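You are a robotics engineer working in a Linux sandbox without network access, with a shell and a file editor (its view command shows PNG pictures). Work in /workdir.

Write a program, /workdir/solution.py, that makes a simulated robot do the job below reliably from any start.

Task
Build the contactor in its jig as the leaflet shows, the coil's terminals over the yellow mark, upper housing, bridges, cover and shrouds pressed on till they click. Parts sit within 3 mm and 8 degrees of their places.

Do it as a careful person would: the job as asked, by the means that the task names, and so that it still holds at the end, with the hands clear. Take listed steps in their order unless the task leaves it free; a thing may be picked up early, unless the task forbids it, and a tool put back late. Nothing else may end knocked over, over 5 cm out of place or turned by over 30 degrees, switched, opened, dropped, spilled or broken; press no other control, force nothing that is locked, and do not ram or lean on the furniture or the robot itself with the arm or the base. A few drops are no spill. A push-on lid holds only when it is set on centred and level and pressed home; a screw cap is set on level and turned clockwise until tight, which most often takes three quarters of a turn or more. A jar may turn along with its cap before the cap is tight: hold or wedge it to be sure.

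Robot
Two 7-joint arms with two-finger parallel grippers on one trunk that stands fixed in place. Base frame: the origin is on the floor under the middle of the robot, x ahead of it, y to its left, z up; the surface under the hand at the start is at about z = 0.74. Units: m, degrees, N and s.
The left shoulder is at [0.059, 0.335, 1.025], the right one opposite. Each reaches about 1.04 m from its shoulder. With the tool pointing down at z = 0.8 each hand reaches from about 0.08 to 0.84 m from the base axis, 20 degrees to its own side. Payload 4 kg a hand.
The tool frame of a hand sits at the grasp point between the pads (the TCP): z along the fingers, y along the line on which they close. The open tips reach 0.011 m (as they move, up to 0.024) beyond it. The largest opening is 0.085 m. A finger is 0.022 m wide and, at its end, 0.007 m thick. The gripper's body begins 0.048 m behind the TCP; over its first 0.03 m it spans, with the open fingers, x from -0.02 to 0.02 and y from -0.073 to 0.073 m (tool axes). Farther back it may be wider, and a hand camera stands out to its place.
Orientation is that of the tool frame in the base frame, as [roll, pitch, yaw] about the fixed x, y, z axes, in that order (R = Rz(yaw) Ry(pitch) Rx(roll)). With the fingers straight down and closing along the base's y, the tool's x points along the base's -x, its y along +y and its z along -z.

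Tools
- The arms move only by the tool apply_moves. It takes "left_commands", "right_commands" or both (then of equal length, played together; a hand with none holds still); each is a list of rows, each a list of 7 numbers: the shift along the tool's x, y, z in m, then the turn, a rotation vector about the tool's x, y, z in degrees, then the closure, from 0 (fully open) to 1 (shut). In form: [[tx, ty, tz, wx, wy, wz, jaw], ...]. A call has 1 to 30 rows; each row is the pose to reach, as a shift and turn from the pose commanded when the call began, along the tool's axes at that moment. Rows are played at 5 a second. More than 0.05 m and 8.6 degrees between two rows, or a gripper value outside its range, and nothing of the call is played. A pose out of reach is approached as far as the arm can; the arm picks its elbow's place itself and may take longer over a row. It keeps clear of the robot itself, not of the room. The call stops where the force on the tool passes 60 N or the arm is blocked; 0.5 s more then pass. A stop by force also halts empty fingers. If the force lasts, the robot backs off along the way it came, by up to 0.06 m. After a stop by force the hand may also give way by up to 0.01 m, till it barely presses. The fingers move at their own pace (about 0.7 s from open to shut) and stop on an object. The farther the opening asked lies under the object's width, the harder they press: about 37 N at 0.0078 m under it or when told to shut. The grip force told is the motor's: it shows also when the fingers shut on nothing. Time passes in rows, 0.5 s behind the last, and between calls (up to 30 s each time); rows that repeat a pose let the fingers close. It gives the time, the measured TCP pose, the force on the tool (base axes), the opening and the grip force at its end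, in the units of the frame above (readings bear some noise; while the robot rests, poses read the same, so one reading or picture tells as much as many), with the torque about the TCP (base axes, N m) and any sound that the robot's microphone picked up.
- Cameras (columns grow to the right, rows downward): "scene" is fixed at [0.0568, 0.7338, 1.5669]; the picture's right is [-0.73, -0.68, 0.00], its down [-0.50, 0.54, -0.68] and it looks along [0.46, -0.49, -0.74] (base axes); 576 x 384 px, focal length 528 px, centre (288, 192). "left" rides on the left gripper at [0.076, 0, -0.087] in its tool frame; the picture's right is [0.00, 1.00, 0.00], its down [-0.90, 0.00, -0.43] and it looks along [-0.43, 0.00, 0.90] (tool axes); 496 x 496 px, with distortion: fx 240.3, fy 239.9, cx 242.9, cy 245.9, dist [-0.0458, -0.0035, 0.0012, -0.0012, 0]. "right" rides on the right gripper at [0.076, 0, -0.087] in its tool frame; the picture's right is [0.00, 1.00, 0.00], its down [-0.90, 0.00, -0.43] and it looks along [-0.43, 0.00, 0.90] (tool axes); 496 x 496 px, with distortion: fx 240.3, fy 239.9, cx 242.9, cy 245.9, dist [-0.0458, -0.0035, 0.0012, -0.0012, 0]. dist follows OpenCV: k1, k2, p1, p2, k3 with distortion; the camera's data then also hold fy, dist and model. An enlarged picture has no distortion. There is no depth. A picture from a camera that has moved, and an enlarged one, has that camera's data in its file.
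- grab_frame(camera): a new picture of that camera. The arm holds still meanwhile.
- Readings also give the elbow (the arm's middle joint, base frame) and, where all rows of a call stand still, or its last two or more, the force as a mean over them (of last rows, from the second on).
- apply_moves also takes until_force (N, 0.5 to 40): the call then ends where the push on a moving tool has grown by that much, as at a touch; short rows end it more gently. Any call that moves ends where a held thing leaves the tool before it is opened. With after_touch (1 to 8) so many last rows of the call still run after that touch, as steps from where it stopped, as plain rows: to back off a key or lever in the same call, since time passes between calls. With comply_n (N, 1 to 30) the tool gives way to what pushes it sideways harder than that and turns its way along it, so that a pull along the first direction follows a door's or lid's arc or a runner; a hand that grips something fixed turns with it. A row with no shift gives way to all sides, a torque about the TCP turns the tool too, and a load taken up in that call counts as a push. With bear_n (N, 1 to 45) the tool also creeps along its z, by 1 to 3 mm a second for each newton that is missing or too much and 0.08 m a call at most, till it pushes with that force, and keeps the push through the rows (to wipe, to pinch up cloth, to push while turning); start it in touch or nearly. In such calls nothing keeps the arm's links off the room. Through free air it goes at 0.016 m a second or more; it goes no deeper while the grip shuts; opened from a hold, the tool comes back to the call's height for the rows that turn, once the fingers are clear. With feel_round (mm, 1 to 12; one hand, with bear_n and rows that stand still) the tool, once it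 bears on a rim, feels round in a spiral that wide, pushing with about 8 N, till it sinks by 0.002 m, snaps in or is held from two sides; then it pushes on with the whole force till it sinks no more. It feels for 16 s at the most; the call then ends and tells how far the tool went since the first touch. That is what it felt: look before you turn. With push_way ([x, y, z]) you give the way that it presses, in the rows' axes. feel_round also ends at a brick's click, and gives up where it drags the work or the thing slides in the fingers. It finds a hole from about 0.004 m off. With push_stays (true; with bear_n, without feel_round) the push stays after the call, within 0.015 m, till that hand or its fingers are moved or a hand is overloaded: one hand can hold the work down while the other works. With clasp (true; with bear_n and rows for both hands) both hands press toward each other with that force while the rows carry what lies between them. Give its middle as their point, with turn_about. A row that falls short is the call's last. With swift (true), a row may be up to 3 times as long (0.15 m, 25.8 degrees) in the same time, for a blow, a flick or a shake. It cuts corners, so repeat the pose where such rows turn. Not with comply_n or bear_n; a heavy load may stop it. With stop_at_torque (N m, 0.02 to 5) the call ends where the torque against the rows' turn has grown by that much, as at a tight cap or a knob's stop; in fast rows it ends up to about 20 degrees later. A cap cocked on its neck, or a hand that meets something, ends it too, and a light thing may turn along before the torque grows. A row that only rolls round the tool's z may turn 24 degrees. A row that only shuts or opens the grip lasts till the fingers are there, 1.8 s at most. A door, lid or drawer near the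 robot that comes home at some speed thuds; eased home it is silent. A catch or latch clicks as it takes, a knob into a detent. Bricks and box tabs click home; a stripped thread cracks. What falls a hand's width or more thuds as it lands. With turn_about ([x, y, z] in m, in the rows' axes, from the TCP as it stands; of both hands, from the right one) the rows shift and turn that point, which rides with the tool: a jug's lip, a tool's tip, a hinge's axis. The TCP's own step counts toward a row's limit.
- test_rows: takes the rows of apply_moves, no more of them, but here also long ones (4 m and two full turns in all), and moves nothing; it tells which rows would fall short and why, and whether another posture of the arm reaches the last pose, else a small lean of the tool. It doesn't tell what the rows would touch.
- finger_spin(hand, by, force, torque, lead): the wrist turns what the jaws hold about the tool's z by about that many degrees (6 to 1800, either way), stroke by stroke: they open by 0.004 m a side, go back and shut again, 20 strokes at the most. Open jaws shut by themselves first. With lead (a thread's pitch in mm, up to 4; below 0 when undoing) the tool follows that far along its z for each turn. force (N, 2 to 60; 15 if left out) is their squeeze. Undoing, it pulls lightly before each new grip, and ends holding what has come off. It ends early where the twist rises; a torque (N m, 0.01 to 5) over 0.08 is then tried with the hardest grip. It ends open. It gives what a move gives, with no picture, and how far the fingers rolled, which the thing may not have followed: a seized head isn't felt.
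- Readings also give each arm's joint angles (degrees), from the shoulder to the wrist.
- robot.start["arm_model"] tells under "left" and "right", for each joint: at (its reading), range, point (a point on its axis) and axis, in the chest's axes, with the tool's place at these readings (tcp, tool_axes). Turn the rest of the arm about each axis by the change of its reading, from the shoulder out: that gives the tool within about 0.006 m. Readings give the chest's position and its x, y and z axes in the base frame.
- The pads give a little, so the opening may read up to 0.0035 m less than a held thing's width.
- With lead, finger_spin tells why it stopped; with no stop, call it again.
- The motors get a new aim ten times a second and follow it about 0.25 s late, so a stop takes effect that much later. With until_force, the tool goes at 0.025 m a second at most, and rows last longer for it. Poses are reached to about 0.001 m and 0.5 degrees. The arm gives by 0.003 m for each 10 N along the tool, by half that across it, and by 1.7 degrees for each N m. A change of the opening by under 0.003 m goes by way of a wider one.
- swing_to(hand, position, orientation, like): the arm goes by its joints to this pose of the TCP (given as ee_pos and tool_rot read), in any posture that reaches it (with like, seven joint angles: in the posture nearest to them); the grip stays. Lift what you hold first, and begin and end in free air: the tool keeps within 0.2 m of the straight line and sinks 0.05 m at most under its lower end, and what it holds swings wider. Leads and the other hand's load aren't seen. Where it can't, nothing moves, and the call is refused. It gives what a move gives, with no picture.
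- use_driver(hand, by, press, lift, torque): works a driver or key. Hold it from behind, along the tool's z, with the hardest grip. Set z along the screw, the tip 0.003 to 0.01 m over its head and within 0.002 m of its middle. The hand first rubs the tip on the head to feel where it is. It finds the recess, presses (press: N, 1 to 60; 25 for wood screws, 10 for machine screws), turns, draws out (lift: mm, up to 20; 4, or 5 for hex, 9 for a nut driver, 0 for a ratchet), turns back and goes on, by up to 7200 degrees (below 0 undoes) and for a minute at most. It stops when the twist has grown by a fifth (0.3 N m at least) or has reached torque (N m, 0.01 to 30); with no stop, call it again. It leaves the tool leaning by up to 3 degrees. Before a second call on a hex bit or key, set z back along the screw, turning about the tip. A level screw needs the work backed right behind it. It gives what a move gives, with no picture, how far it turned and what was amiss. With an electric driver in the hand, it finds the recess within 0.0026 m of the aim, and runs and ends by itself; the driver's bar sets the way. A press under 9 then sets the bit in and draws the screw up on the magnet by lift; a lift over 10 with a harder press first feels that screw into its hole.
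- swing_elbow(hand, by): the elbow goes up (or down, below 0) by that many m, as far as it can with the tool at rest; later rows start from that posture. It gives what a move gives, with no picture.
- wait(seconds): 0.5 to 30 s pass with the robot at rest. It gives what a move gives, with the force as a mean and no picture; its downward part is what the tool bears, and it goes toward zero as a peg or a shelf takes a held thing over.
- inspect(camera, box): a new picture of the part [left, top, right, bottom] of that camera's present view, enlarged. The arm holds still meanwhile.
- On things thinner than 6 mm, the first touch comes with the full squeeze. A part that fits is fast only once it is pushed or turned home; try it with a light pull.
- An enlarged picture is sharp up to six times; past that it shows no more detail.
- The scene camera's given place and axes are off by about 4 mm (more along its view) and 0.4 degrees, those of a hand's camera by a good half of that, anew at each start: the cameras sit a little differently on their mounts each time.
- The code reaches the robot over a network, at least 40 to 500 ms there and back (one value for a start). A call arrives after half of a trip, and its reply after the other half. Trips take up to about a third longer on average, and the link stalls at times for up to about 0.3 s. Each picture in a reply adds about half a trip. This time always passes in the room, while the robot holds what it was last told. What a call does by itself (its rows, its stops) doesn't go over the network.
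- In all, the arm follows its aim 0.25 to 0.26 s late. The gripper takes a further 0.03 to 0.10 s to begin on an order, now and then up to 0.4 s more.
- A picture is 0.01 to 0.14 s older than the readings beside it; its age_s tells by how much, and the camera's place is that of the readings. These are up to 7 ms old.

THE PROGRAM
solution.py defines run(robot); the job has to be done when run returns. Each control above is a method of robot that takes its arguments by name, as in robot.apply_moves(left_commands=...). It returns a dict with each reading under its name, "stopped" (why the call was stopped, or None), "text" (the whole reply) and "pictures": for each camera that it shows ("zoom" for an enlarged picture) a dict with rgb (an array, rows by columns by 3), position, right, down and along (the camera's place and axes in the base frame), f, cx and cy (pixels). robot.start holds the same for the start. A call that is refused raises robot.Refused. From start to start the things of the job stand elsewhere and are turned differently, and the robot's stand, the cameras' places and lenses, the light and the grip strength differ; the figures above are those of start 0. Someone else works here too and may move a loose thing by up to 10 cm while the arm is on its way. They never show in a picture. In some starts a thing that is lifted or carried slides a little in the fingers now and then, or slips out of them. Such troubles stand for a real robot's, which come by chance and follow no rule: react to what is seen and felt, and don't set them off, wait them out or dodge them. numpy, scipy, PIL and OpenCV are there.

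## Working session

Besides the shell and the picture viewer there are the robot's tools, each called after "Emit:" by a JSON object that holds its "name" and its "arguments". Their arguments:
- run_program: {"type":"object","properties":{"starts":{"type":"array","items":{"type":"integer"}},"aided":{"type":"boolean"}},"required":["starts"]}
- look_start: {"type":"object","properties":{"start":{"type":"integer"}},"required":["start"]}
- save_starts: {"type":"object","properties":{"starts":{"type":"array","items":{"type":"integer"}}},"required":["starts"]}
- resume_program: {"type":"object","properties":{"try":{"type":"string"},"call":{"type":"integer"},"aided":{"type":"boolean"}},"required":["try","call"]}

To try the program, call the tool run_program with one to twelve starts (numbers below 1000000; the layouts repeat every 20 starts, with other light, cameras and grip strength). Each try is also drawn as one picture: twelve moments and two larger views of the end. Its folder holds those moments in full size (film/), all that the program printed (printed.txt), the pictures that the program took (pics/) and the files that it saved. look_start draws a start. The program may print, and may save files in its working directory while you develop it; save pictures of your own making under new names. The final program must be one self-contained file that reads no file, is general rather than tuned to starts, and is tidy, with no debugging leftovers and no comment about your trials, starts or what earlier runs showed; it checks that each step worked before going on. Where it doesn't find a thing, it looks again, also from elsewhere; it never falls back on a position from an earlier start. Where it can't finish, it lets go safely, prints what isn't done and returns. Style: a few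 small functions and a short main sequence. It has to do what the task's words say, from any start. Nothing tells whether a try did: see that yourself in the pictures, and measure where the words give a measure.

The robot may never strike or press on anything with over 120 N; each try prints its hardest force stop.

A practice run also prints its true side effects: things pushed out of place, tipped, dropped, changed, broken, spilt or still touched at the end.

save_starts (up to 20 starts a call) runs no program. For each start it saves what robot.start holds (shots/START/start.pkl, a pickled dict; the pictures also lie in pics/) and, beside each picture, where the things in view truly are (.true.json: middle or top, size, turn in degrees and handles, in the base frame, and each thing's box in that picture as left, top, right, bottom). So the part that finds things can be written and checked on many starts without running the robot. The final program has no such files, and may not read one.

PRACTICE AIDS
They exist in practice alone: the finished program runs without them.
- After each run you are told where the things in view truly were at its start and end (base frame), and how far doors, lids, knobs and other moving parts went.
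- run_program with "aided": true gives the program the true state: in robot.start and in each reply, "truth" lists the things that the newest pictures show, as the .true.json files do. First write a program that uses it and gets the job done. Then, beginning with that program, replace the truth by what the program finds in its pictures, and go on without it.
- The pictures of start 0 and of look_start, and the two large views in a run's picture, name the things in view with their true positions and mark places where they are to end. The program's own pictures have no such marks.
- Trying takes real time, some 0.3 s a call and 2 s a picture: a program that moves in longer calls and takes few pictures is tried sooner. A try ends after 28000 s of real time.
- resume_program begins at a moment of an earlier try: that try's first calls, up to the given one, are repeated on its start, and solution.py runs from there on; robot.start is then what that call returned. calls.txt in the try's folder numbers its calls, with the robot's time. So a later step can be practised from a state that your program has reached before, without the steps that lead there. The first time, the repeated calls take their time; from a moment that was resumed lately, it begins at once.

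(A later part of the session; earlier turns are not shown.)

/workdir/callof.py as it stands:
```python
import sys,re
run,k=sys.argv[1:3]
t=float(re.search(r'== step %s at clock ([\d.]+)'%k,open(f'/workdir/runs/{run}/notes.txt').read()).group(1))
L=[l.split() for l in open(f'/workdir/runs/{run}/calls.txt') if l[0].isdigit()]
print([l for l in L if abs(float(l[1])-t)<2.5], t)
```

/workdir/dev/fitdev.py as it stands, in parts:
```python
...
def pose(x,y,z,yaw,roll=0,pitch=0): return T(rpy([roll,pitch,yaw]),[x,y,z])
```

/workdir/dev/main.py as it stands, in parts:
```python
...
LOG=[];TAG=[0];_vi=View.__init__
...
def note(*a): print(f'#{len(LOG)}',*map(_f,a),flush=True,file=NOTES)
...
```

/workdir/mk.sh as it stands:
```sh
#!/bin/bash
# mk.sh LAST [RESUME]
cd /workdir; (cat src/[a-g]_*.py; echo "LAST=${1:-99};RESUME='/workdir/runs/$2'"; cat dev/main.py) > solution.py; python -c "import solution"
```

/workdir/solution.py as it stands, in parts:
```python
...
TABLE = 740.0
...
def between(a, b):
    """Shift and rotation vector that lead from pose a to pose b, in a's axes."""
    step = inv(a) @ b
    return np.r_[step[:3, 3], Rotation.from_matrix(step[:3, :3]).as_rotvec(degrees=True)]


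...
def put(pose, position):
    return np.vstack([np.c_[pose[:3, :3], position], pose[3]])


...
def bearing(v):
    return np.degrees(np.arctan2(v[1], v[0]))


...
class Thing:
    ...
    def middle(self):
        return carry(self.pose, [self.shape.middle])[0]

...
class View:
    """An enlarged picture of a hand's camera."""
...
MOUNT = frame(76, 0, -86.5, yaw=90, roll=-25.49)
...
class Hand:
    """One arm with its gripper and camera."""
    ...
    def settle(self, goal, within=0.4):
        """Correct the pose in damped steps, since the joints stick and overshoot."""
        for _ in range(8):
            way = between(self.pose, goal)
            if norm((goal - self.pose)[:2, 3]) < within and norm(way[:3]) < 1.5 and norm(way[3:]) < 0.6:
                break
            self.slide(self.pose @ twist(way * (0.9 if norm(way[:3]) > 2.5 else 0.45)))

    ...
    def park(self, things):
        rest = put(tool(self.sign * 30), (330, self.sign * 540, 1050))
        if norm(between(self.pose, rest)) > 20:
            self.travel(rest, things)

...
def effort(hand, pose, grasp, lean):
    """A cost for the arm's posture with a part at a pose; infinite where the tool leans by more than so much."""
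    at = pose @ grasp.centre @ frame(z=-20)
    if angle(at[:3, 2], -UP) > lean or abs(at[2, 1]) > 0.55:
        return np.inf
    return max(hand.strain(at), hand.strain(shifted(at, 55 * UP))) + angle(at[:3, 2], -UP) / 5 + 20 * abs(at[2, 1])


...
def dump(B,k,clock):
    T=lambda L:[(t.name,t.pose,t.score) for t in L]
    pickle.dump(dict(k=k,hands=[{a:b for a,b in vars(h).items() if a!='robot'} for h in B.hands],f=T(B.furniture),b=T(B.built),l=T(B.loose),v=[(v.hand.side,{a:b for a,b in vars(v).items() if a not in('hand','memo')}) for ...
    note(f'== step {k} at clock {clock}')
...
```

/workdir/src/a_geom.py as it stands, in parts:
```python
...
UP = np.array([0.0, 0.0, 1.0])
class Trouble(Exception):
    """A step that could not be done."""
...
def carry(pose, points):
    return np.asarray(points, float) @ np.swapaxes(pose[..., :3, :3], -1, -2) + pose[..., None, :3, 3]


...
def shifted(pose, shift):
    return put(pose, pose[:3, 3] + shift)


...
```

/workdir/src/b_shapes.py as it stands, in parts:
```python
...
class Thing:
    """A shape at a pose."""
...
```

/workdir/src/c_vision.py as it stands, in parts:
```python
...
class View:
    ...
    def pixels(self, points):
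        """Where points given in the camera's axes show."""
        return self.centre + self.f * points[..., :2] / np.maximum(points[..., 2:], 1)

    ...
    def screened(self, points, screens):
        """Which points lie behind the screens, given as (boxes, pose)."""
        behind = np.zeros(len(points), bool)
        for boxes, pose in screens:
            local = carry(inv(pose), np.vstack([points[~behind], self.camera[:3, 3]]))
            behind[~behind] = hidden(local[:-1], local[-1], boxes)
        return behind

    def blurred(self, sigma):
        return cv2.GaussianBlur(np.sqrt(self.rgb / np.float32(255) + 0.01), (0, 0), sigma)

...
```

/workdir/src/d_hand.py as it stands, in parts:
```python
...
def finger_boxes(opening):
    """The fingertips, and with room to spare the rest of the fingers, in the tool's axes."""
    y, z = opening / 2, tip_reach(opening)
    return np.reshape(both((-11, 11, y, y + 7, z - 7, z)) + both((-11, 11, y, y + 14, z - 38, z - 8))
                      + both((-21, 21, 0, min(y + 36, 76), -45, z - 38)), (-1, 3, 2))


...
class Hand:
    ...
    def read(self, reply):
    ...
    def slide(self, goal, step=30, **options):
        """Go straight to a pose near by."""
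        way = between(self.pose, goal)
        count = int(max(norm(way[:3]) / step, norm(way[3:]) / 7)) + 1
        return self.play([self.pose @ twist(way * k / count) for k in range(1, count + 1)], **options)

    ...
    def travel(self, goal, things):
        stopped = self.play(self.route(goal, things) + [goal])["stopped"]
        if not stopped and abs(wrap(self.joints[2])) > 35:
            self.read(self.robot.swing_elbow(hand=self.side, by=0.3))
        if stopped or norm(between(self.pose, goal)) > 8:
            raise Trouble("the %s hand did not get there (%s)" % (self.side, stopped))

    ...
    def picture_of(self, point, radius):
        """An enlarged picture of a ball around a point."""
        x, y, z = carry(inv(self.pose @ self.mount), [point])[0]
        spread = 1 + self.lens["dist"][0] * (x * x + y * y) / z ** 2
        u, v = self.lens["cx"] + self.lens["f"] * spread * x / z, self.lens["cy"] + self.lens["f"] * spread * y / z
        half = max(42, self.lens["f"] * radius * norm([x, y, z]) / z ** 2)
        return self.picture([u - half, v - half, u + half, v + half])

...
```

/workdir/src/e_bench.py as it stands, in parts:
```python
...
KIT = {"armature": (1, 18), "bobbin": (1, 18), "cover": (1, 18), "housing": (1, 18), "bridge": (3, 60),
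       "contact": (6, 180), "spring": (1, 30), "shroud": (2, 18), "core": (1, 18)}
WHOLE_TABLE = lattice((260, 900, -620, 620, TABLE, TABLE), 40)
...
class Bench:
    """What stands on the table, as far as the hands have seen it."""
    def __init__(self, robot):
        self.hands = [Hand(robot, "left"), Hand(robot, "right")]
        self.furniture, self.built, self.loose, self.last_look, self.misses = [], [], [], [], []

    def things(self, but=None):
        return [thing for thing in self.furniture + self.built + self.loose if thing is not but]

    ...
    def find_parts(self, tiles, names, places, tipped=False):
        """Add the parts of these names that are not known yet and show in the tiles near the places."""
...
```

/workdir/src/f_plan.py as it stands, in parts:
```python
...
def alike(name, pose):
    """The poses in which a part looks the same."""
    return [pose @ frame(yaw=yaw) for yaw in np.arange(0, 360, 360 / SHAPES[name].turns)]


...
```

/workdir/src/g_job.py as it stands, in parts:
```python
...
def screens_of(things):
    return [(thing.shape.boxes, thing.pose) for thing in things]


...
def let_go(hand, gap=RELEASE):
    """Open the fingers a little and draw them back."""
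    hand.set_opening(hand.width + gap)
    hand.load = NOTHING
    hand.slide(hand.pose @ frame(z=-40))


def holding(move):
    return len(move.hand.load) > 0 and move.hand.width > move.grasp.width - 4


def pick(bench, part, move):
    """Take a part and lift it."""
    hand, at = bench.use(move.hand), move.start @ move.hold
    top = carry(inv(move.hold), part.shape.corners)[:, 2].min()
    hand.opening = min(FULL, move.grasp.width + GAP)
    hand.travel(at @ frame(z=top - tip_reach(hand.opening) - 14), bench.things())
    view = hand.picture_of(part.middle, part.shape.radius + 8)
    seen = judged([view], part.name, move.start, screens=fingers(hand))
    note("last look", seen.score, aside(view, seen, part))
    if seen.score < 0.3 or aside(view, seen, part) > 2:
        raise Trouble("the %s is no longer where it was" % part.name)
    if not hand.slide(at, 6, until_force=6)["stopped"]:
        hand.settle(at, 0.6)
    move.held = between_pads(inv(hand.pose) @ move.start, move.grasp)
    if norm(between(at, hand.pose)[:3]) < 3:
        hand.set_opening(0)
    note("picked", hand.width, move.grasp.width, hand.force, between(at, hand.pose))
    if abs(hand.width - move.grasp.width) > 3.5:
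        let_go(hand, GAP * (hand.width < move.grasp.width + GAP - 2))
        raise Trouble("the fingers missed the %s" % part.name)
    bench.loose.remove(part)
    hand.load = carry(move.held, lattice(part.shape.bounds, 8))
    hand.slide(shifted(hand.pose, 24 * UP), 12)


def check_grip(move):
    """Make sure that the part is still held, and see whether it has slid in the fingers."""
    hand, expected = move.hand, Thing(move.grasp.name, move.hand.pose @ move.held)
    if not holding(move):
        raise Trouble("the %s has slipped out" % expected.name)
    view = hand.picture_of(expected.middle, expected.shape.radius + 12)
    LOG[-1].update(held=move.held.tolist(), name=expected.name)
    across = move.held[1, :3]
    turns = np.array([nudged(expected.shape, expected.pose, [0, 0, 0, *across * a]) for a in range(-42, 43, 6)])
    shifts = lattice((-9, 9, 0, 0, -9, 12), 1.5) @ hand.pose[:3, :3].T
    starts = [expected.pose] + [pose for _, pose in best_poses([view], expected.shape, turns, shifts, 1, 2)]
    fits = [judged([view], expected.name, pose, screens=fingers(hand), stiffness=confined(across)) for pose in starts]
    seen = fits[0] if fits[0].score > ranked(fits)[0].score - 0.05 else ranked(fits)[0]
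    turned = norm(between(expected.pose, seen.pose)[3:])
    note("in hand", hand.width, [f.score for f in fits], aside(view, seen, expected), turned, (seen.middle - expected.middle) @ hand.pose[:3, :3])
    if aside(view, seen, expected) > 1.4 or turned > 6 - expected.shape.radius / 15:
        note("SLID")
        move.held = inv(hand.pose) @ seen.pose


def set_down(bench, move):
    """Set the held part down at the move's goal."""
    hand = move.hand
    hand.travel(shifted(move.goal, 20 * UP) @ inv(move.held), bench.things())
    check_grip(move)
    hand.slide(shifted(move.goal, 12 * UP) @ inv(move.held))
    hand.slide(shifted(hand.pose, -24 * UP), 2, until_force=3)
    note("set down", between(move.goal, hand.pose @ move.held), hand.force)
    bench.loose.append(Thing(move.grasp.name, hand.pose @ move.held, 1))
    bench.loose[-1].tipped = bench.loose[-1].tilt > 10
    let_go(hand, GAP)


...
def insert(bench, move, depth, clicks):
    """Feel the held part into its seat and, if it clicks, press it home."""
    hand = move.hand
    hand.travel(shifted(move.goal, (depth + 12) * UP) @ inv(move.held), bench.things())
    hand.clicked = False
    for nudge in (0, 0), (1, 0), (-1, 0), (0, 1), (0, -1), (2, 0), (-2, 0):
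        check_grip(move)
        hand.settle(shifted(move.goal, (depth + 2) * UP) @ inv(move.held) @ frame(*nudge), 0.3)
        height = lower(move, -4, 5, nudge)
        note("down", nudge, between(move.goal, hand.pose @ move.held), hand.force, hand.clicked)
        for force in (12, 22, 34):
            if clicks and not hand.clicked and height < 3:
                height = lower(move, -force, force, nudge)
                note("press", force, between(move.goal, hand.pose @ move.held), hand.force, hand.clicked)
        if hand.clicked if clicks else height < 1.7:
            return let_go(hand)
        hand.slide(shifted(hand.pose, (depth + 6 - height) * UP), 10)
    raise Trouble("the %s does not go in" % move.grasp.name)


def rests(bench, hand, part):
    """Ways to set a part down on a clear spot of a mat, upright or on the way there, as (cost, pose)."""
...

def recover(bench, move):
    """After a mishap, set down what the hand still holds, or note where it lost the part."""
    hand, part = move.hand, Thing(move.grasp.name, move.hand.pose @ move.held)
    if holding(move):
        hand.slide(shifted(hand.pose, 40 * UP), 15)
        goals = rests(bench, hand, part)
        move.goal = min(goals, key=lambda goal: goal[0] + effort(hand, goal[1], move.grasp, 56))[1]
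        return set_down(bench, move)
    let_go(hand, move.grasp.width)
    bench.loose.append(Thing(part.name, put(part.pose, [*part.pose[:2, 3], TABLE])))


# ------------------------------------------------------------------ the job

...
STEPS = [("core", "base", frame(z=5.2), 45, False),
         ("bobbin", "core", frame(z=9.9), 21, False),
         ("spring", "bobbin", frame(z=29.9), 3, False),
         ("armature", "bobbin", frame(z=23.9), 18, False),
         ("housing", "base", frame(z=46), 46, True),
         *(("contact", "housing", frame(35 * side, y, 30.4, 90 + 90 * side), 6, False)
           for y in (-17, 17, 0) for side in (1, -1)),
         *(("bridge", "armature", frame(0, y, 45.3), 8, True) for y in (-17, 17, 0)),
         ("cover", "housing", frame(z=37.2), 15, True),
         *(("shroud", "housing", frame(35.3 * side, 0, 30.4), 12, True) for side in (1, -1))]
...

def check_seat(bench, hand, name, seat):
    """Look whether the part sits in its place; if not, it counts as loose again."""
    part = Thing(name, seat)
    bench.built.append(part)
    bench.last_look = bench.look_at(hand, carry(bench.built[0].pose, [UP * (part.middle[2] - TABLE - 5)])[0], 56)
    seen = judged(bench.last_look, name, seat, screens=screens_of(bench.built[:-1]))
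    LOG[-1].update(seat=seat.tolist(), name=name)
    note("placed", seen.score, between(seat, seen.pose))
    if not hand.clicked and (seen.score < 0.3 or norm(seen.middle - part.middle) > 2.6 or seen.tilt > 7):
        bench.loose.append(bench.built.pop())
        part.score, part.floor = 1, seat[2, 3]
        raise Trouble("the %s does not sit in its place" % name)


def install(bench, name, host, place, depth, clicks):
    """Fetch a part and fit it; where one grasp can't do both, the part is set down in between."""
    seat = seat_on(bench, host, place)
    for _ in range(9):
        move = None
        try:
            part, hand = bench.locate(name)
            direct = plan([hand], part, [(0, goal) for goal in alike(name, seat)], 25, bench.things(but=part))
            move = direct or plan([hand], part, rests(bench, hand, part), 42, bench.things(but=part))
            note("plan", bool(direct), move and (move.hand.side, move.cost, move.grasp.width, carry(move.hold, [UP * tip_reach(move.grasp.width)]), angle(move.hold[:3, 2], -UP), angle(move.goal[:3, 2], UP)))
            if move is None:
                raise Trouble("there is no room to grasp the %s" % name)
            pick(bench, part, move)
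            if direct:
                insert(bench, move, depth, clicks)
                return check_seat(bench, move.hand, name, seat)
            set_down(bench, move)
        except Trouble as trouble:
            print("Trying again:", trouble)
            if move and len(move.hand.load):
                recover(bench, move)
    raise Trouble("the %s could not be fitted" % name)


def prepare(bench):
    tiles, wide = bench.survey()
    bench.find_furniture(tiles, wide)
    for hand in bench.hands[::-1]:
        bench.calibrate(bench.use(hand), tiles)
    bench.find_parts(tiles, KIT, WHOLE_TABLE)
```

View /tmp/z1.png

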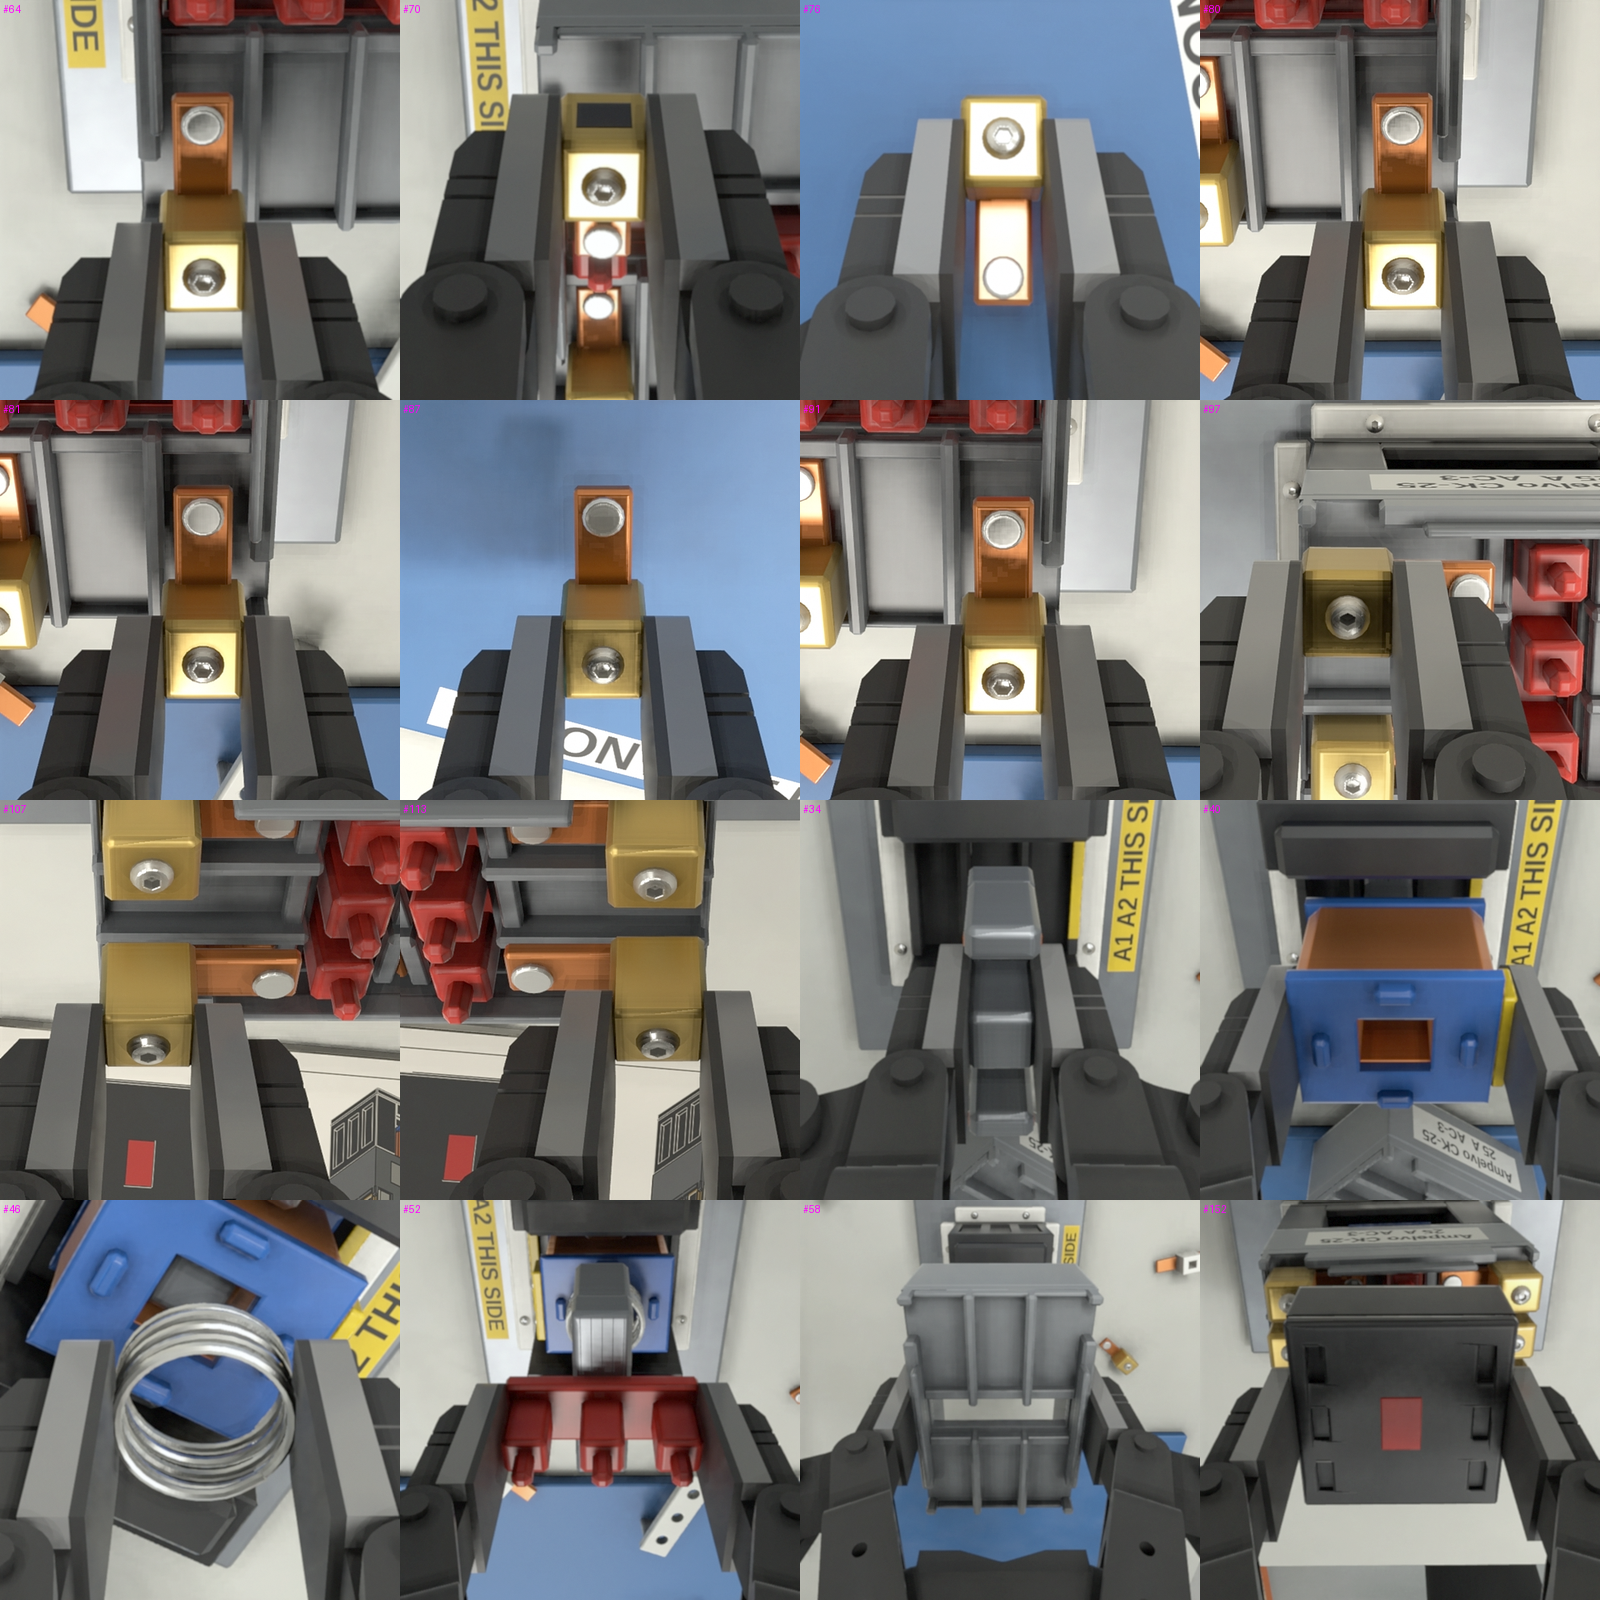

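View /tmp/z.png

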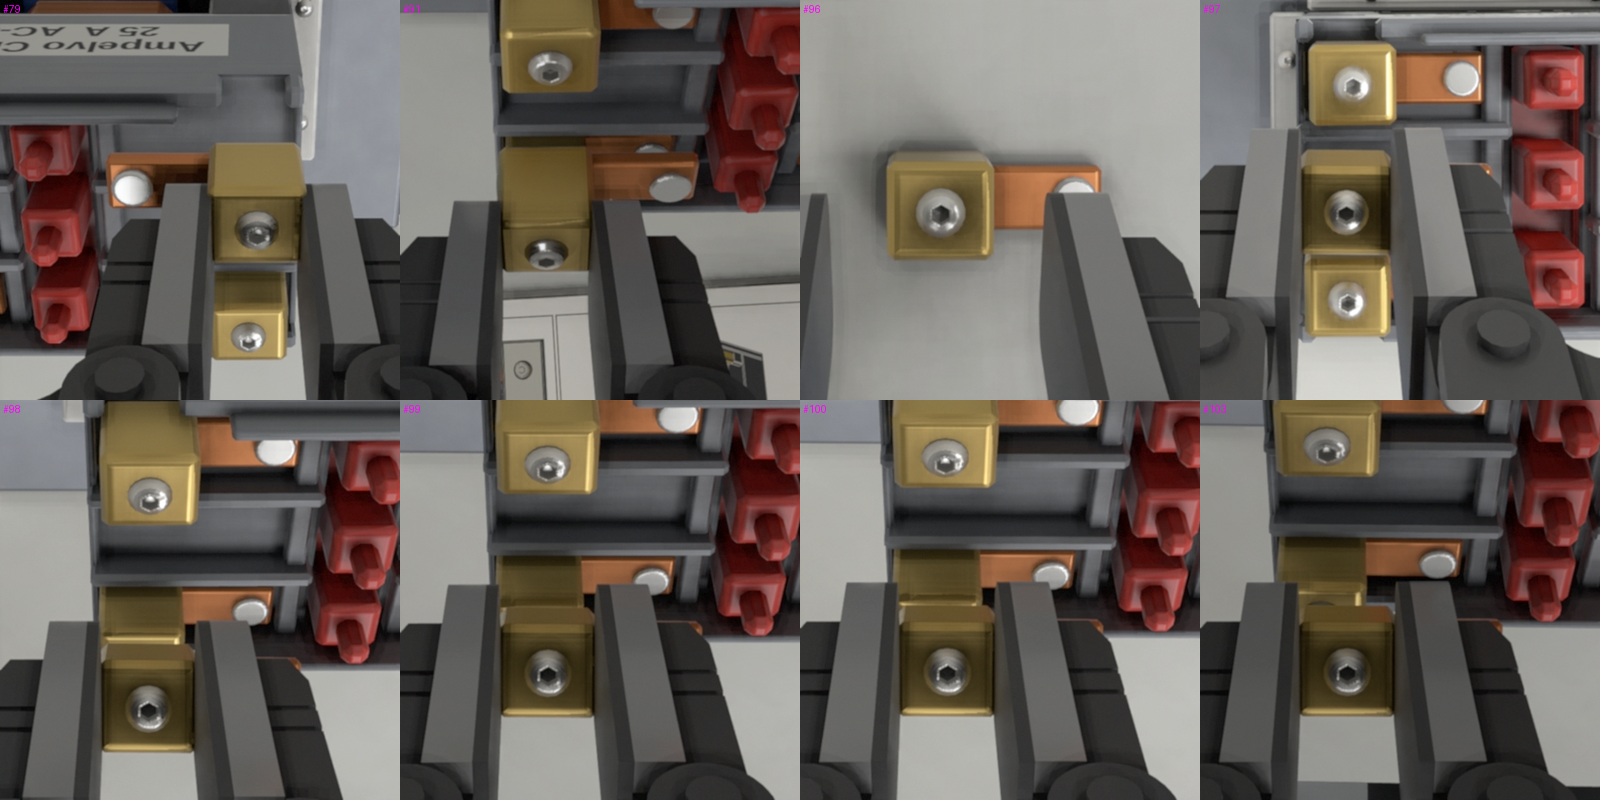

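```bash
cd /workdir; cp -r src src_v1; python - <<'E'
import re
p='src/g_job.py';s=open(p).read()
a=s.index('def check_grip(move):');b=s.index('def set_down(')
s=s[:a]+'''def strips(move):
    """Strips of a picture of the held part, 20 mm long, that cross its edges the way that it could slide."""
    hand, part = move.hand, Thing(move.grasp.name, move.hand.pose @ move.held)
    view = hand.picture_of(part.middle, part.shape.radius + 12)
    LOG[-1].update(held=move.held.tolist(), name=part.name, grip=move.grasp.width)
    points = carry(part.pose, part.shape.edges[abs(part.shape.along @ move.held[1, :3]) > 0.6])
    points = points[~view.screened(points, [(finger_boxes(move.grasp.width), hand.pose), *screens_of([part])])]
    points = carry(inv(view.camera), points)
    lines = view.pixels(points[:, None] + np.outer(np.linspace(-10, 10, 101), [0, 1, 0]))
    slope = norm(cv2.Sobel(view.blurred(0.25 * view.f / points[:, 2].mean()), -1, 0, 1), axis=2)
    return cv2.remap(slope / (slope + 0.04), np.float32(lines), None, cv2.INTER_LINEAR)


def check_grip(move):
    """Make sure that the part still lies in the fingers as it did when they shut."""
    if not holding(move):
        raise Trouble("the %s has slipped out" % move.grasp.name)
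    match = cv2.matchTemplate(strips(move), move.strips[:, 40:61], cv2.TM_CCOEFF_NORMED)[0]
    note("in hand", move.hand.width, (match.argmax() - 40) / 5, match.max(), match[36:45].max())
    if match[35:46].max() < max(0.15, match.max() - 0.05):
        raise Trouble("the %s has slid in the fingers" % move.grasp.name)


'''+s[b:]
s=s.replace('''    bench.loose.remove(part)
    hand.load =''','''    move.strips = strips(move)
    bench.loose.remove(part)
    hand.load =''')
s=s.replace('''    hand.travel(shifted(move.goal, 20 * UP) @ inv(move.held), bench.things())
    check_grip(move)
    hand.slide(shifted(move.goal, 12 * UP) @ inv(move.held))
    hand.slide(shifted(hand.pose, -24 * UP), 2, until_force=3)
''','''    hand.travel(shifted(move.goal, 20 * UP) @ inv(move.held), bench.things())
    hand.slide(shifted(hand.pose, -32 * UP), 2, until_force=3)
''')
s=s.replace('for y in (-17, 17, 0)),\n         ("cover"','for y in (0, -17, 17)),\n         ("cover"')
s=s.replace('alike(name, seat)], 25,','alike(name, seat)], 40,')
open(p,'w').write(s)
E
python callof.py 012_start0 11; python callof.py 012_start2 10; cat lst.py | head -20; head -30 all.txt | cut -c1-220
```

```text
[['457', '721.0', 's', 'apply_moves'], ['458', '721.1', 's', 'inspect'], ['459', '723.0', 's', 'apply_moves'], ['460', '723.0', 's', 'inspect']] 723.0
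[['337', '533.3', 's', 'apply_moves'], ['338', '533.3', 's', 'inspect'], ['339', '535.2', 's', 'apply_moves'], ['340', '535.2', 's', 'inspect']] 535.2
import json,glob,pickle
for s in range(20):
    seen={}
    for c in ('scene','right','left'):
        for t in json.load(open(f'shots/{s}/pics/000_{c}.true.json'))['things']:
            seen[(t['name'],tuple(t['centre']))]=t
    d=pickle.load(open(f'shots/{s}/start.pkl','rb'))
    print('---',s,len(seen),d['left_ee_pos'],d['right_ee_pos'],d['chest position'],d['pictures']['scene']['position'])
    for k in sorted(seen):
        t=seen[k]; print('  ',t['name'][:16].ljust(16),t['centre'],t['yaw'],t['tilt'],t['foot_top_z'], {a:b for a,b in t.items() if a not in ('name','centre','yaw','tilt','foot_top_z','size','box')} or '')
--- 0 16 [0.4734, 0.2666, 1.0609] [0.4463, -0.11, 1.076] [-0.0002, -0.0002, 1.0248] [0.0568 0.7338 1.5669]
   arc cover        [0.622, 0.518, 0.757] 9.0 11 [0.74, 0.774] 
   blue bobbin      [0.406, 0.173, 0.756] -59.0 0 [0.74, 0.773] 
   contact bridge   [0.46, 0.108, 0.747] 12.0 0 [0.74, 0.753] 
   contact bridge   [0.536, -0.007, 0.751] 144.0 15 [0.74, 0.763] 
   contact bridge   [0.569, -0.228, 0.755] -36.0 0 [0.748, 0.761] 
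   fixed contact    [0.388, -0.222, 0.747] -161.0 0 [0.74, 0.755] 
   fixed contact    [0.432, 0.005, 0.755] 98.0 90 [0.74, 0.77] 
   fixed contact    [0.497, 0.182, 0.747] 140.0 0 [0.74, 0.755] 
   fixed contact    [0.516, -0.324, 0.747] 144.0 0 [0.74, 0.755] 
   fixed contact    [0.652, -0.216, 0.755] -167.0 0 [0.748, 0.763] 
   fixed contact    [0.697, 0.051, 0.747] 41.0 0 [0.74, 0.755] 
   magnet core      [0.689, 0.266, 0.763] 168.0 0 [0.748, 0.778] 
   red armature     [0.365, 0.346, 0.766] -141.0 0 [0.74, 0.793] 
   return spring    [0.572, 0.586, 0.746] -179.0 0 [0.74, 0.752] 
   terminal shroud  [0.628, -0.02, 0.755] -26.0 9 [0.74, 0.771] 
   upper housing    [0.574, 0.275, 0.768] 141.0 0 [0.748, 0.789] 
--- 1 16 [0.4342, 0.1516, 1.0772] [0.438, -0.3216, 1.0697] [0.0001, -0.0, 1.0249] [ 0.1548 -0.2972  1.8055]
   arc cover        [0.75, 0.255, 0.751] 152.0 0 [0.74, 0.762] 
   blue bobbin      [0.489, 0.099, 0.761] -61.0 11 [0.74, 0.782] 
   contact bridge   [0.278, -0.31, 0.747] -7.0 0 [0.74, 0.753] 
   contact bridge   [0.287, -0.364, 0.747] 61.0 0 [0.74, 0.753] 
   contact bridge   [0.312, -0.415, 0.751] 54.0 14 [0.74, 0.763] 
   fixed contact    [0.303, -0.113, 0.747] 12.0 0 [0.74, 0.755] 
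   fixed contact    [0.369, 0.055, 0.747] 171.0 0 [0.74, 0.755] 
   fixed contact    [0.373, -0.034, 0.747] 92.0 0 [0.74, 0.755] 
   fixed contact    [0.388, -0.117, 0.747] -165.0 0 [0.74, 0.755] 
   fixed contact    [0.532, -0.383, 0.755] 177.0 0 [0.748, 0.763] 
   fixed contact    [0.546, -0.135, 0.746] -125.0 90 [0.74, 0.753] 
   magnet core      [0.332, -0.007, 0.755] -111.0 0 [0.74, 0.77] 
```

```bash
cd /workdir; ./mk.sh 99 012_start0/state11.pkl
```

```text
(no output)
```

Emit:
{"name": "resume_program", "arguments": {"try": "012_start0", "call": 459}}

```text
start 0: the program crashed; ended at 840 s after 75 calls; force stops 0; side effects: ck lower tipped; ck lower was pushed out of place; picture: runs/013_start0/film.png
truly, at the start (base frame, m): magnet core middle [0.689, 0.266, 0.763], turned 168.0 degrees; blue bobbin middle [0.406, 0.173, 0.756], turned -59.0 degrees; return spring middle [0.572, 0.586, 0.746], turned -179.0 degrees; red armature middle [0.365, 0.346, 0.766], turned -141.0 degrees; fixed contact middle [0.497, 0.182, 0.747], turned 140.0 degrees; fixed contact middle [0.388, -0.222, 0.747], turned -161.0 degrees; fixed contact middle [0.516, -0.324, 0.747], turned 144.0 degrees; fixed contact middle [0.697, 0.051, 0.747], turned 41.0 degrees; fixed contact middle [0.652, -0.216, 0.755], turned -167.0 degrees; fixed contact middle [0.432, 0.005, 0.755], turned 98.0 degrees; upper housing middle [0.574, 0.275, 0.768], turned 141.0 degrees; contact bridge middle [0.569, -0.228, 0.755], turned -36.0 degrees; contact bridge middle [0.46, 0.108, 0.747], turned 12.0 degrees; contact bridge middle [0.536, -0.007, 0.751], turned 144.0 degrees; arc cover middle [0.622, 0.518, 0.757], turned 9.0 degrees; terminal shroud middle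 [0.628, -0.02, 0.755], turned -26.0 degrees
truly, at the end (base frame, m): magnet core middle [0.545, 0.122, 0.782], turned 41.0 degrees; blue bobbin middle [0.538, 0.131, 0.778], turned -139.0 degrees; return spring middle [0.524, 0.145, 0.776], turned 17.0 degrees; red armature middle [0.516, 0.157, 0.775], turned -139.0 degrees; fixed contact middle [0.495, 0.182, 0.747], turned 137.0 degrees; fixed contact middle [0.414, 0.181, 0.746], turned 16.0 degrees; fixed contact middle [0.516, -0.324, 0.747], turned 144.0 degrees; fixed contact middle [0.697, 0.051, 0.747], turned 41.0 degrees; fixed contact middle [0.518, 0.208, 0.746], turned -124.0 degrees; fixed contact middle [0.429, -0.003, 0.755], turned 146.0 degrees; upper housing middle [0.516, 0.158, 0.777], turned 41.0 degrees; contact bridge middle [0.569, -0.228, 0.755], turned -36.0 degrees; contact bridge middle [0.46, 0.108, 0.747], turned 12.0 degrees; contact bridge middle [0.536, -0.006, 0.751], turned 145.0 degrees; arc cover middle [0.622, 0.518, 0.757], turned 9.0 degrees; terminal shroud middle [0.628, -0.02, 0.755], turned -26.0 degrees
step 11 #0 Trying again: the right hand did not get there (None)
step 11 #3 Trying again: the fingers missed the bridge
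step 11 #6 Trying again: the fingers missed the bridge
step 11 #9 Trying again: the fingers missed the bridge
step 11 #12 Trying again: the fingers missed the bridge
step 11 #15 Trying again: the fingers missed the bridge
step 11 #18 Trying again: the fingers missed the bridge
step 11 #21 Trying again: the fingers missed the bridge
step 11 #24 Trying again: the fingers missed the bridge
Traceback (most recent call last):
  File "solution.py", line 1195, in run
    dump(B,k,clock[0]);TAG[0]=k;install(B,*STEPS[k])
                                ~~~~~~~^^^^^^^^^^^^^
  File "solution.py", line 1146, in install
    raise Trouble("the %s could not be fitted" % name)
<run_path>.Trouble: the bridge could not be fitted
```

```bash
cd /workdir; python - <<'E'
p='src/g_job.py';s=open(p).read()
s=s.replace("        if hand.clicked if clicks else height < 1.7:\n","        if height < 3 and hand.clicked if clicks else height < 1.7:\n")
s=s.replace("    hand.clicked = False\n    for nudge in (0, 0), (1, 0), (-1, 0), (0, 1), (0, -1), (2, 0), (-2, 0):\n        check_grip(move)\n",
"    for nudge in (0, 0), (0, 1), (0, -1), (1, 0), (-1, 0), (2, 0), (-2, 0):\n        check_grip(move)\n        hand.clicked = False\n")
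s=s.replace("    bench.loose.remove(part)\n    hand.load = carry","    bench.loose.remove(part)\n    bench.move, hand.load = move, carry").replace("hand.load = move, carry","hand.load = move, carry")
a=s.index('def recover(');b=s.index('# ------------------------------------------------------------------ the job')
s=s[:a]+'''def recover(bench):
    """After a mishap, set down what a hand still holds, or note where it lost the part."""
    move = bench.move
    if move is None or not len(move.hand.load):
        return
    hand, part = move.hand, Thing(move.grasp.name, move.hand.pose @ move.held)
    if holding(move):
        hand.slide(shifted(hand.pose, 24 * UP), 12)
        move.goal = min(rests(bench, hand, part), key=lambda goal: goal[0] + effort(hand, goal[1], move.grasp, 56))[1]
        return set_down(bench, move)
    note("lost", part, hand.width)
    let_go(hand, move.grasp.width)
    bench.loose.append(Thing(part.name, put(part.pose, [*part.pose[:2, 3], TABLE])))


'''+s[b:]
s=s.replace("def check_seat(bench, hand, name, seat):","def check_seat(bench, hand, name, seat, clicks):").replace("if not hand.clicked and (seen","if not clicks and (seen").replace("check_seat(bench, move.hand, name, seat)","check_seat(bench, hand, name, seat, clicks)")
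s=s.replace('''    for _ in range(9):
        move = None
        try:
            part, hand''','''    for _ in range(8):
        try:
            recover(bench)
            part, hand''').replace('''            if move and len(move.hand.load):
                recover(bench, move)
''','')
s+='''def attempt(action, bench):
    try:
        action(bench)
    except (Trouble, bench.robot.Refused) as trouble:
        print("Stopped:", trouble)


def build(bench):
    prepare(bench)
    for step in STEPS:
        note("==", len(bench.built) - 1, step[0], CLOCK[0])
        install(bench, *step)


def clear_away(bench):
    for hand in bench.hands:
        hand.park(bench.things())


def run(robot):
    bench = Bench(robot)
    for action in build, recover, clear_away:
        attempt(action, bench)
    left = [step[0] for step in STEPS[max(len(bench.built) - 1, 0):]]
    print("Not fitted: " + ", ".join(left) if left else "The contactor is built.")
'''
s=s.replace("    bench.find_parts(tiles, KIT, WHOLE_TABLE)\n","    bench.find_parts(tiles, KIT, WHOLE_TABLE)\n    note(bench.built, [between(MOUNT, h.mount) for h in bench.hands], [(p.name, p.score) for p in bench.loose])\n")
open(p,'w').write(s)
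p='src/e_bench.py';s=open(p).read()
s=s.replace('''        self.hands = [Hand(robot, "left"), Hand(robot, "right")]
''','''        self.robot, self.hands, self.move = robot, [Hand(robot, "left"), Hand(robot, "right")], None
''')
open(p,'w').write(s)
E
cat > dev/main.py <<'E'


import json,time,os
np.set_printoptions(precision=1,suppress=True,linewidth=200)
LOG=[];CLOCK=[0];TRUTH=[None];_vi=View.__init__
def _v(s,hand,pic):
    _vi(s,hand,pic);LOG.append(dict(side=hand.side,tool=hand.pose.tolist(),mount=hand.mount.tolist(),width=hand.width,white=hand.white.tolist(),truth=TRUTH[0],things=[(t.name,t.pose.tolist(),float(t.score),k) for k,L in enumerate((B[0].furniture,B[0].built,B[0].loose)) for t in L]))
View.__init__=_v
Thing.__repr__=lambda t:f"<{t.name} {t.score:.2f} ({t.middle[0]:.1f} {t.middle[1]:.1f} {t.middle[2]:.1f}) yaw {bearing(t.pose[:3,0]):.1f} tilt {t.tilt:.1f}>"
def _f(x):
    if isinstance(x,(float,np.floating)): return f'{x:.2f}'
    if isinstance(x,(tuple,list)): return '('+' '.join(map(_f,x))+')'
    return str(x).replace('\n',' ')
NOTES=None
def note(*a): _pr(f'#{len(LOG)}',*map(_f,a),flush=True,file=NOTES)
_pr=print;B=[None]
def print(*a): _pr(*a,file=NOTES,flush=True);_pr(f'step {len(B[0].built)-1} #{len(LOG)}',*a)
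_rd=Hand.read;_bi=Bench.__init__;_run=run
def _read(s,r):
    CLOCK[0]=r.get('clock')
    if r.get('heard') or (r.get('stopped') and 'grown' not in r['stopped'] and 'touch' not in r['stopped']): note('!',CLOCK[0],r.get('heard'),(r.get('stopped') or '')[:90])
    return _rd(s,r)
Hand.read=_read
def _init(s,r): B[0]=s;_bi(s,r)
Bench.__init__=_init
def run(robot):
    global NOTES
    NOTES=open('notes.txt','w');_in=robot.inspect;t0=time.time()
    def ins(**k):
        r=_in(**k);TRUTH[0]=r.get('truth')
        if r.get('heard'): note('! inspect',r['heard'])
        return r
    robot.inspect=ins
    try: _run(robot)
    finally:
        note('real',time.time()-t0,'cpu',time.process_time());json.dump(dict(log=LOG),open('log.json','w'))
E
cat > mk.sh <<'E'
#!/bin/bash
# mk.sh [final]
cd /workdir
if [ "$1" = final ]; then cat src/[a-g]_*.py | grep -v '^ *note(\|^ *LOG\[' > solution.py; else cat src/[a-g]_*.py dev/main.py > solution.py; fi
python -c "import solution"
E
./mk.sh; grep -n "bench.move" solution.py
```

```text
990:    bench.move, hand.load = move, carry(move.held, lattice(part.shape.bounds, 8))
1075:    move = bench.move
```

Emit:
{"name": "run_program", "arguments": {"starts": [0,2,3,4], "aided": true}}

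```text
start 0: the program ran to its end; ended at 642 s after 382 calls; force stops 0; side effects: none; picture: runs/014_start0/film.png
truly, at the start (base frame, m): magnet core middle [0.689, 0.266, 0.763], turned 168.0 degrees; blue bobbin middle [0.406, 0.173, 0.756], turned -59.0 degrees; return spring middle [0.572, 0.586, 0.746], turned -179.0 degrees; red armature middle [0.365, 0.346, 0.766], turned -141.0 degrees; fixed contact middle [0.497, 0.182, 0.747], turned 140.0 degrees; fixed contact middle [0.388, -0.222, 0.747], turned -161.0 degrees; fixed contact middle [0.516, -0.324, 0.747], turned 144.0 degrees; fixed contact middle [0.697, 0.051, 0.747], turned 41.0 degrees; fixed contact middle [0.652, -0.216, 0.755], turned -167.0 degrees; fixed contact middle [0.432, 0.005, 0.755], turned 98.0 degrees; upper housing middle [0.574, 0.275, 0.768], turned 141.0 degrees; contact bridge middle [0.569, -0.228, 0.755], turned -36.0 degrees; contact bridge middle [0.46, 0.108, 0.747], turned 12.0 degrees; contact bridge middle [0.536, -0.007, 0.751], turned 144.0 degrees; arc cover middle [0.622, 0.518, 0.757], turned 9.0 degrees; terminal shroud middle [0.628, -0.02, 0.755], turned -26.0 degrees
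truly, at the end (base frame, m): magnet core middle [0.59, 0.124, 0.77], turned -91.0 degrees; blue bobbin middle [0.588, 0.124, 0.781], turned -90.0 degrees; return spring middle [0.591, 0.125, 0.801], turned -102.0 degrees; red armature middle [0.59, 0.125, 0.815], turned -91.0 degrees; fixed contact middle [0.572, 0.099, 0.834], turned -91.0 degrees; fixed contact middle [0.608, 0.151, 0.834], turned 89.0 degrees; fixed contact middle [0.516, -0.324, 0.747], turned 144.0 degrees; fixed contact middle [0.574, 0.152, 0.834], turned 90.0 degrees; fixed contact middle [0.607, 0.098, 0.834], turned -91.0 degrees; fixed contact middle [0.432, 0.005, 0.755], turned 98.0 degrees; upper housing middle [0.59, 0.125, 0.817], turned 89.0 degrees; contact bridge middle [0.569, -0.228, 0.755], turned -36.0 degrees; contact bridge middle [0.46, 0.108, 0.747], turned 12.0 degrees; contact bridge middle [0.536, -0.007, 0.751], turned 144.0 degrees; arc cover middle [0.622, 0.518, 0.757], turned 9.0 degrees; terminal shroud middle [0.628, -0.02, 0.755], turned -26.0 degrees
step 0 #34 Trying again: the left hand did not get there (stopped in row 9 (left hand): the held thing left the tool; the commanded pose is now the measured one)
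step 9 #104 Trying again: there is no room to grasp the contact
step 9 #106 Trying again: there is no room to grasp the contact
step 9 #108 Trying again: there is no room to grasp the contact
step 9 #110 Trying again: there is no room to grasp the contact
step 9 #112 Trying again: there is no room to grasp the contact
step 9 #114 Trying again: there is no room to grasp the contact
step 9 #116 Trying again: there is no room to grasp the contact
step 9 #118 Trying again: there is no room to grasp the contact
step 9 #118 Stopped: the contact could not be fitted
step 9 #118 Not fitted: contact, contact, bridge, bridge, bridge, cover, shroud, shroud

start 2: the program ran to its end; ended at 864 s after 587 calls; force stops 0; side effects: none; picture: runs/014_start2/film.png
truly, at the start (base frame, m): magnet core middle [0.399, 0.102, 0.755], turned 126.0 degrees; blue bobbin middle [0.644, 0.477, 0.756], turned -101.0 degrees; return spring middle [0.48, 0.319, 0.754], turned 61.0 degrees; red armature middle [0.377, 0.302, 0.774], turned 126.0 degrees; fixed contact middle [0.558, 0.198, 0.755], turned 112.0 degrees; fixed contact middle [0.41, -0.025, 0.747], turned -13.0 degrees; fixed contact middle [0.555, -0.271, 0.755], turned 129.0 degrees; fixed contact middle [0.632, -0.221, 0.755], turned -72.0 degrees; fixed contact middle [0.63, 0.076, 0.747], turned 59.0 degrees; fixed contact middle [0.69, -0.263, 0.747], turned 71.0 degrees; upper housing middle [0.634, 0.369, 0.767], turned -94.0 degrees; contact bridge middle [0.359, -0.022, 0.747], turned 118.0 degrees; contact bridge middle [0.412, -0.252, 0.755], turned 123.0 degrees; contact bridge middle [0.429, -0.316, 0.751], turned -42.0 degrees; arc cover middle [0.427, 0.484, 0.755], turned 151.0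 degrees; terminal shroud middle [0.534, -0.115, 0.759], turned -32.0 degrees
truly, at the end (base frame, m): magnet core middle [0.54, 0.075, 0.77], turned 90.0 degrees; blue bobbin middle [0.539, 0.075, 0.781], turned -91.0 degrees; return spring middle [0.54, 0.074, 0.801], turned 28.0 degrees; red armature middle [0.54, 0.075, 0.815], turned -91.0 degrees; fixed contact middle [0.524, 0.102, 0.834], turned 89.0 degrees; fixed contact middle [0.556, 0.048, 0.834], turned -91.0 degrees; fixed contact middle [0.54, 0.048, 0.834], turned -91.0 degrees; fixed contact middle [0.557, 0.101, 0.834], turned 90.0 degrees; fixed contact middle [0.523, 0.048, 0.834], turned -91.0 degrees; fixed contact middle [0.541, 0.102, 0.834], turned 89.0 degrees; upper housing middle [0.54, 0.075, 0.817], turned -91.0 degrees; contact bridge middle [0.54, 0.075, 0.84], turned 89.0 degrees; contact bridge middle [0.523, 0.075, 0.84], turned 89.0 degrees; contact bridge middle [0.557, 0.075, 0.84], turned -90.0 degrees; arc cover middle [0.54, 0.075, 0.843], turned 89.0 degrees; terminal shroud middle [0.539, 0.039, 0.838], turned 89.0 degrees
step 16 #156 Trying again: the shroud does not go in
step 17 #163 The contactor is built.

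start 3: the program ran to its end; ended at 311 s after 125 calls; force stops 0; side effects: none; picture: runs/014_start3/film.png
truly, at the start (base frame, m): magnet core middle [0.685, -0.063, 0.755], turned 6.0 degrees; blue bobbin middle [0.489, 0.266, 0.764], turned 95.0 degrees; return spring middle [0.471, 0.018, 0.746], turned -81.0 degrees; red armature middle [0.517, 0.098, 0.774], turned -88.0 degrees; fixed contact middle [0.553, -0.189, 0.747], turned -106.0 degrees; fixed contact middle [0.651, -0.54, 0.747], turned -74.0 degrees; fixed contact middle [0.671, -0.222, 0.755], turned -5.0 degrees; fixed contact middle [0.662, -0.431, 0.755], turned -165.0 degrees; fixed contact middle [0.639, -0.365, 0.755], turned -176.0 degrees; fixed contact middle [0.505, -0.539, 0.747], turned -170.0 degrees; upper housing middle [0.628, 0.128, 0.768], turned -67.0 degrees; contact bridge middle [0.531, -0.372, 0.755], turned -14.0 degrees; contact bridge middle [0.374, -0.341, 0.747], turned 11.0 degrees; contact bridge middle [0.684, -0.138, 0.747], turned 12.0 degrees; arc cover middle [0.612, 0.231, 0.759], turned -13.0 degrees; terminal shroud middle [0.439, -0.126, 0.751], turned -59.0 degrees
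truly, at the end (base frame, m): magnet core middle [0.685, -0.063, 0.755], turned 6.0 degrees; blue bobbin middle [0.489, 0.266, 0.764], turned 95.0 degrees; return spring middle [0.471, 0.018, 0.746], turned -81.0 degrees; red armature middle [0.517, 0.098, 0.774], turned -88.0 degrees; fixed contact middle [0.553, -0.189, 0.747], turned -106.0 degrees; fixed contact middle [0.651, -0.54, 0.747], turned -74.0 degrees; fixed contact middle [0.671, -0.222, 0.755], turned -5.0 degrees; fixed contact middle [0.662, -0.431, 0.755], turned -165.0 degrees; fixed contact middle [0.639, -0.365, 0.755], turned -176.0 degrees; fixed contact middle [0.505, -0.539, 0.747], turned -170.0 degrees; upper housing middle [0.628, 0.128, 0.768], turned -67.0 degrees; contact bridge middle [0.531, -0.372, 0.755], turned -14.0 degrees; contact bridge middle [0.374, -0.341, 0.747], turned 11.0 degrees; contact bridge middle [0.684, -0.138, 0.747], turned 12.0 degrees; arc cover middle [0.612, 0.231, 0.759], turned -13.0 degrees; terminal shroud middle [0.449, -0.032, 0.751], turned 92.0 degrees
step 0 #33 Trying again: the core is no longer where it was
step 0 #39 Trying again: the core is no longer where it was
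step 0 #42 Trying again: the core is no longer where it was
step 0 #45 Trying again: the core is no longer where it was
step 0 #48 Trying again: the core is no longer where it was
step 0 #51 Trying again: the core is no longer where it was
step 0 #54 Trying again: the core is no longer where it was
step 0 #57 Trying again: the core is no longer where it was
step 0 #57 Stopped: the core could not be fitted
step 0 #57 Not fitted: core, bobbin, spring, armature, housing, contact, contact, contact, contact, contact, contact, bridge, bridge, bridge, cover, shroud, shroud

start 4: the program ran to its end; ended at 1277 s after 729 calls; force stops 0; side effects: none; picture: runs/014_start4/film.png
truly, at the start (base frame, m): magnet core middle [0.503, 0.342, 0.763], turned 179.0 degrees; blue bobbin middle [0.479, 0.293, 0.764], turned -119.0 degrees; return spring middle [0.626, 0.389, 0.754], turned 75.0 degrees; red armature middle [0.413, 0.099, 0.766], turned 152.0 degrees; fixed contact middle [0.698, 0.128, 0.747], turned 11.0 degrees; fixed contact middle [0.443, -0.253, 0.755], turned 89.0 degrees; fixed contact middle [0.576, -0.045, 0.747], turned 124.0 degrees; fixed contact middle [0.74, -0.12, 0.747], turned 95.0 degrees; fixed contact middle [0.619, -0.259, 0.755], turned 93.0 degrees; fixed contact middle [0.573, -0.352, 0.747], turned 24.0 degrees; upper housing middle [0.673, 0.254, 0.768], turned -96.0 degrees; contact bridge middle [0.477, 0.123, 0.747], turned 86.0 degrees; contact bridge middle [0.495, -0.224, 0.755], turned -36.0 degrees; contact bridge middle [0.551, -0.238, 0.755], turned 107.0 degrees; arc cover middle [0.692, 0.439, 0.759], turned -36.0 degrees; terminal shroud middle [0.384, -0.303, 0.751], turned 115.0 degrees
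truly, at the end (base frame, m): magnet core middle [0.591, 0.074, 0.77], turned 90.0 degrees; blue bobbin middle [0.59, 0.074, 0.781], turned -90.0 degrees; return spring middle [0.591, 0.074, 0.801], turned 14.0 degrees; red armature middle [0.591, 0.074, 0.815], turned 90.0 degrees; fixed contact middle [0.574, 0.102, 0.834], turned 90.0 degrees; fixed contact middle [0.591, 0.048, 0.834], turned -90.0 degrees; fixed contact middle [0.574, 0.047, 0.834], turned -90.0 degrees; fixed contact middle [0.607, 0.048, 0.834], turned -90.0 degrees; fixed contact middle [0.607, 0.102, 0.834], turned 90.0 degrees; fixed contact middle [0.59, 0.101, 0.834], turned 90.0 degrees; upper housing middle [0.59, 0.075, 0.817], turned 90.0 degrees; contact bridge middle [0.591, 0.074, 0.84], turned 90.0 degrees; contact bridge middle [0.608, 0.074, 0.84], turned -92.0 degrees; contact bridge middle [0.574, 0.074, 0.84], turned 89.0 degrees; arc cover middle [0.59, 0.075, 0.843], turned -90.0 degrees; terminal shroud middle [0.59, 0.11, 0.838], turned 90.0 degrees
step 4 #63 Trying again: the housing has slid in the fingers
step 7 #90 Trying again: the contact is no longer where it was
step 7 #97 Trying again: the contact is no longer where it was
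step 8 #111 Trying again: the contact does not sit in its place
step 10 #135 Trying again: the contact does not sit in its place
step 10 #142 Trying again: the contact has slid in the fingers
step 12 #159 Trying again: the bridge is no longer where it was
step 17 #195 The contactor is built.
```

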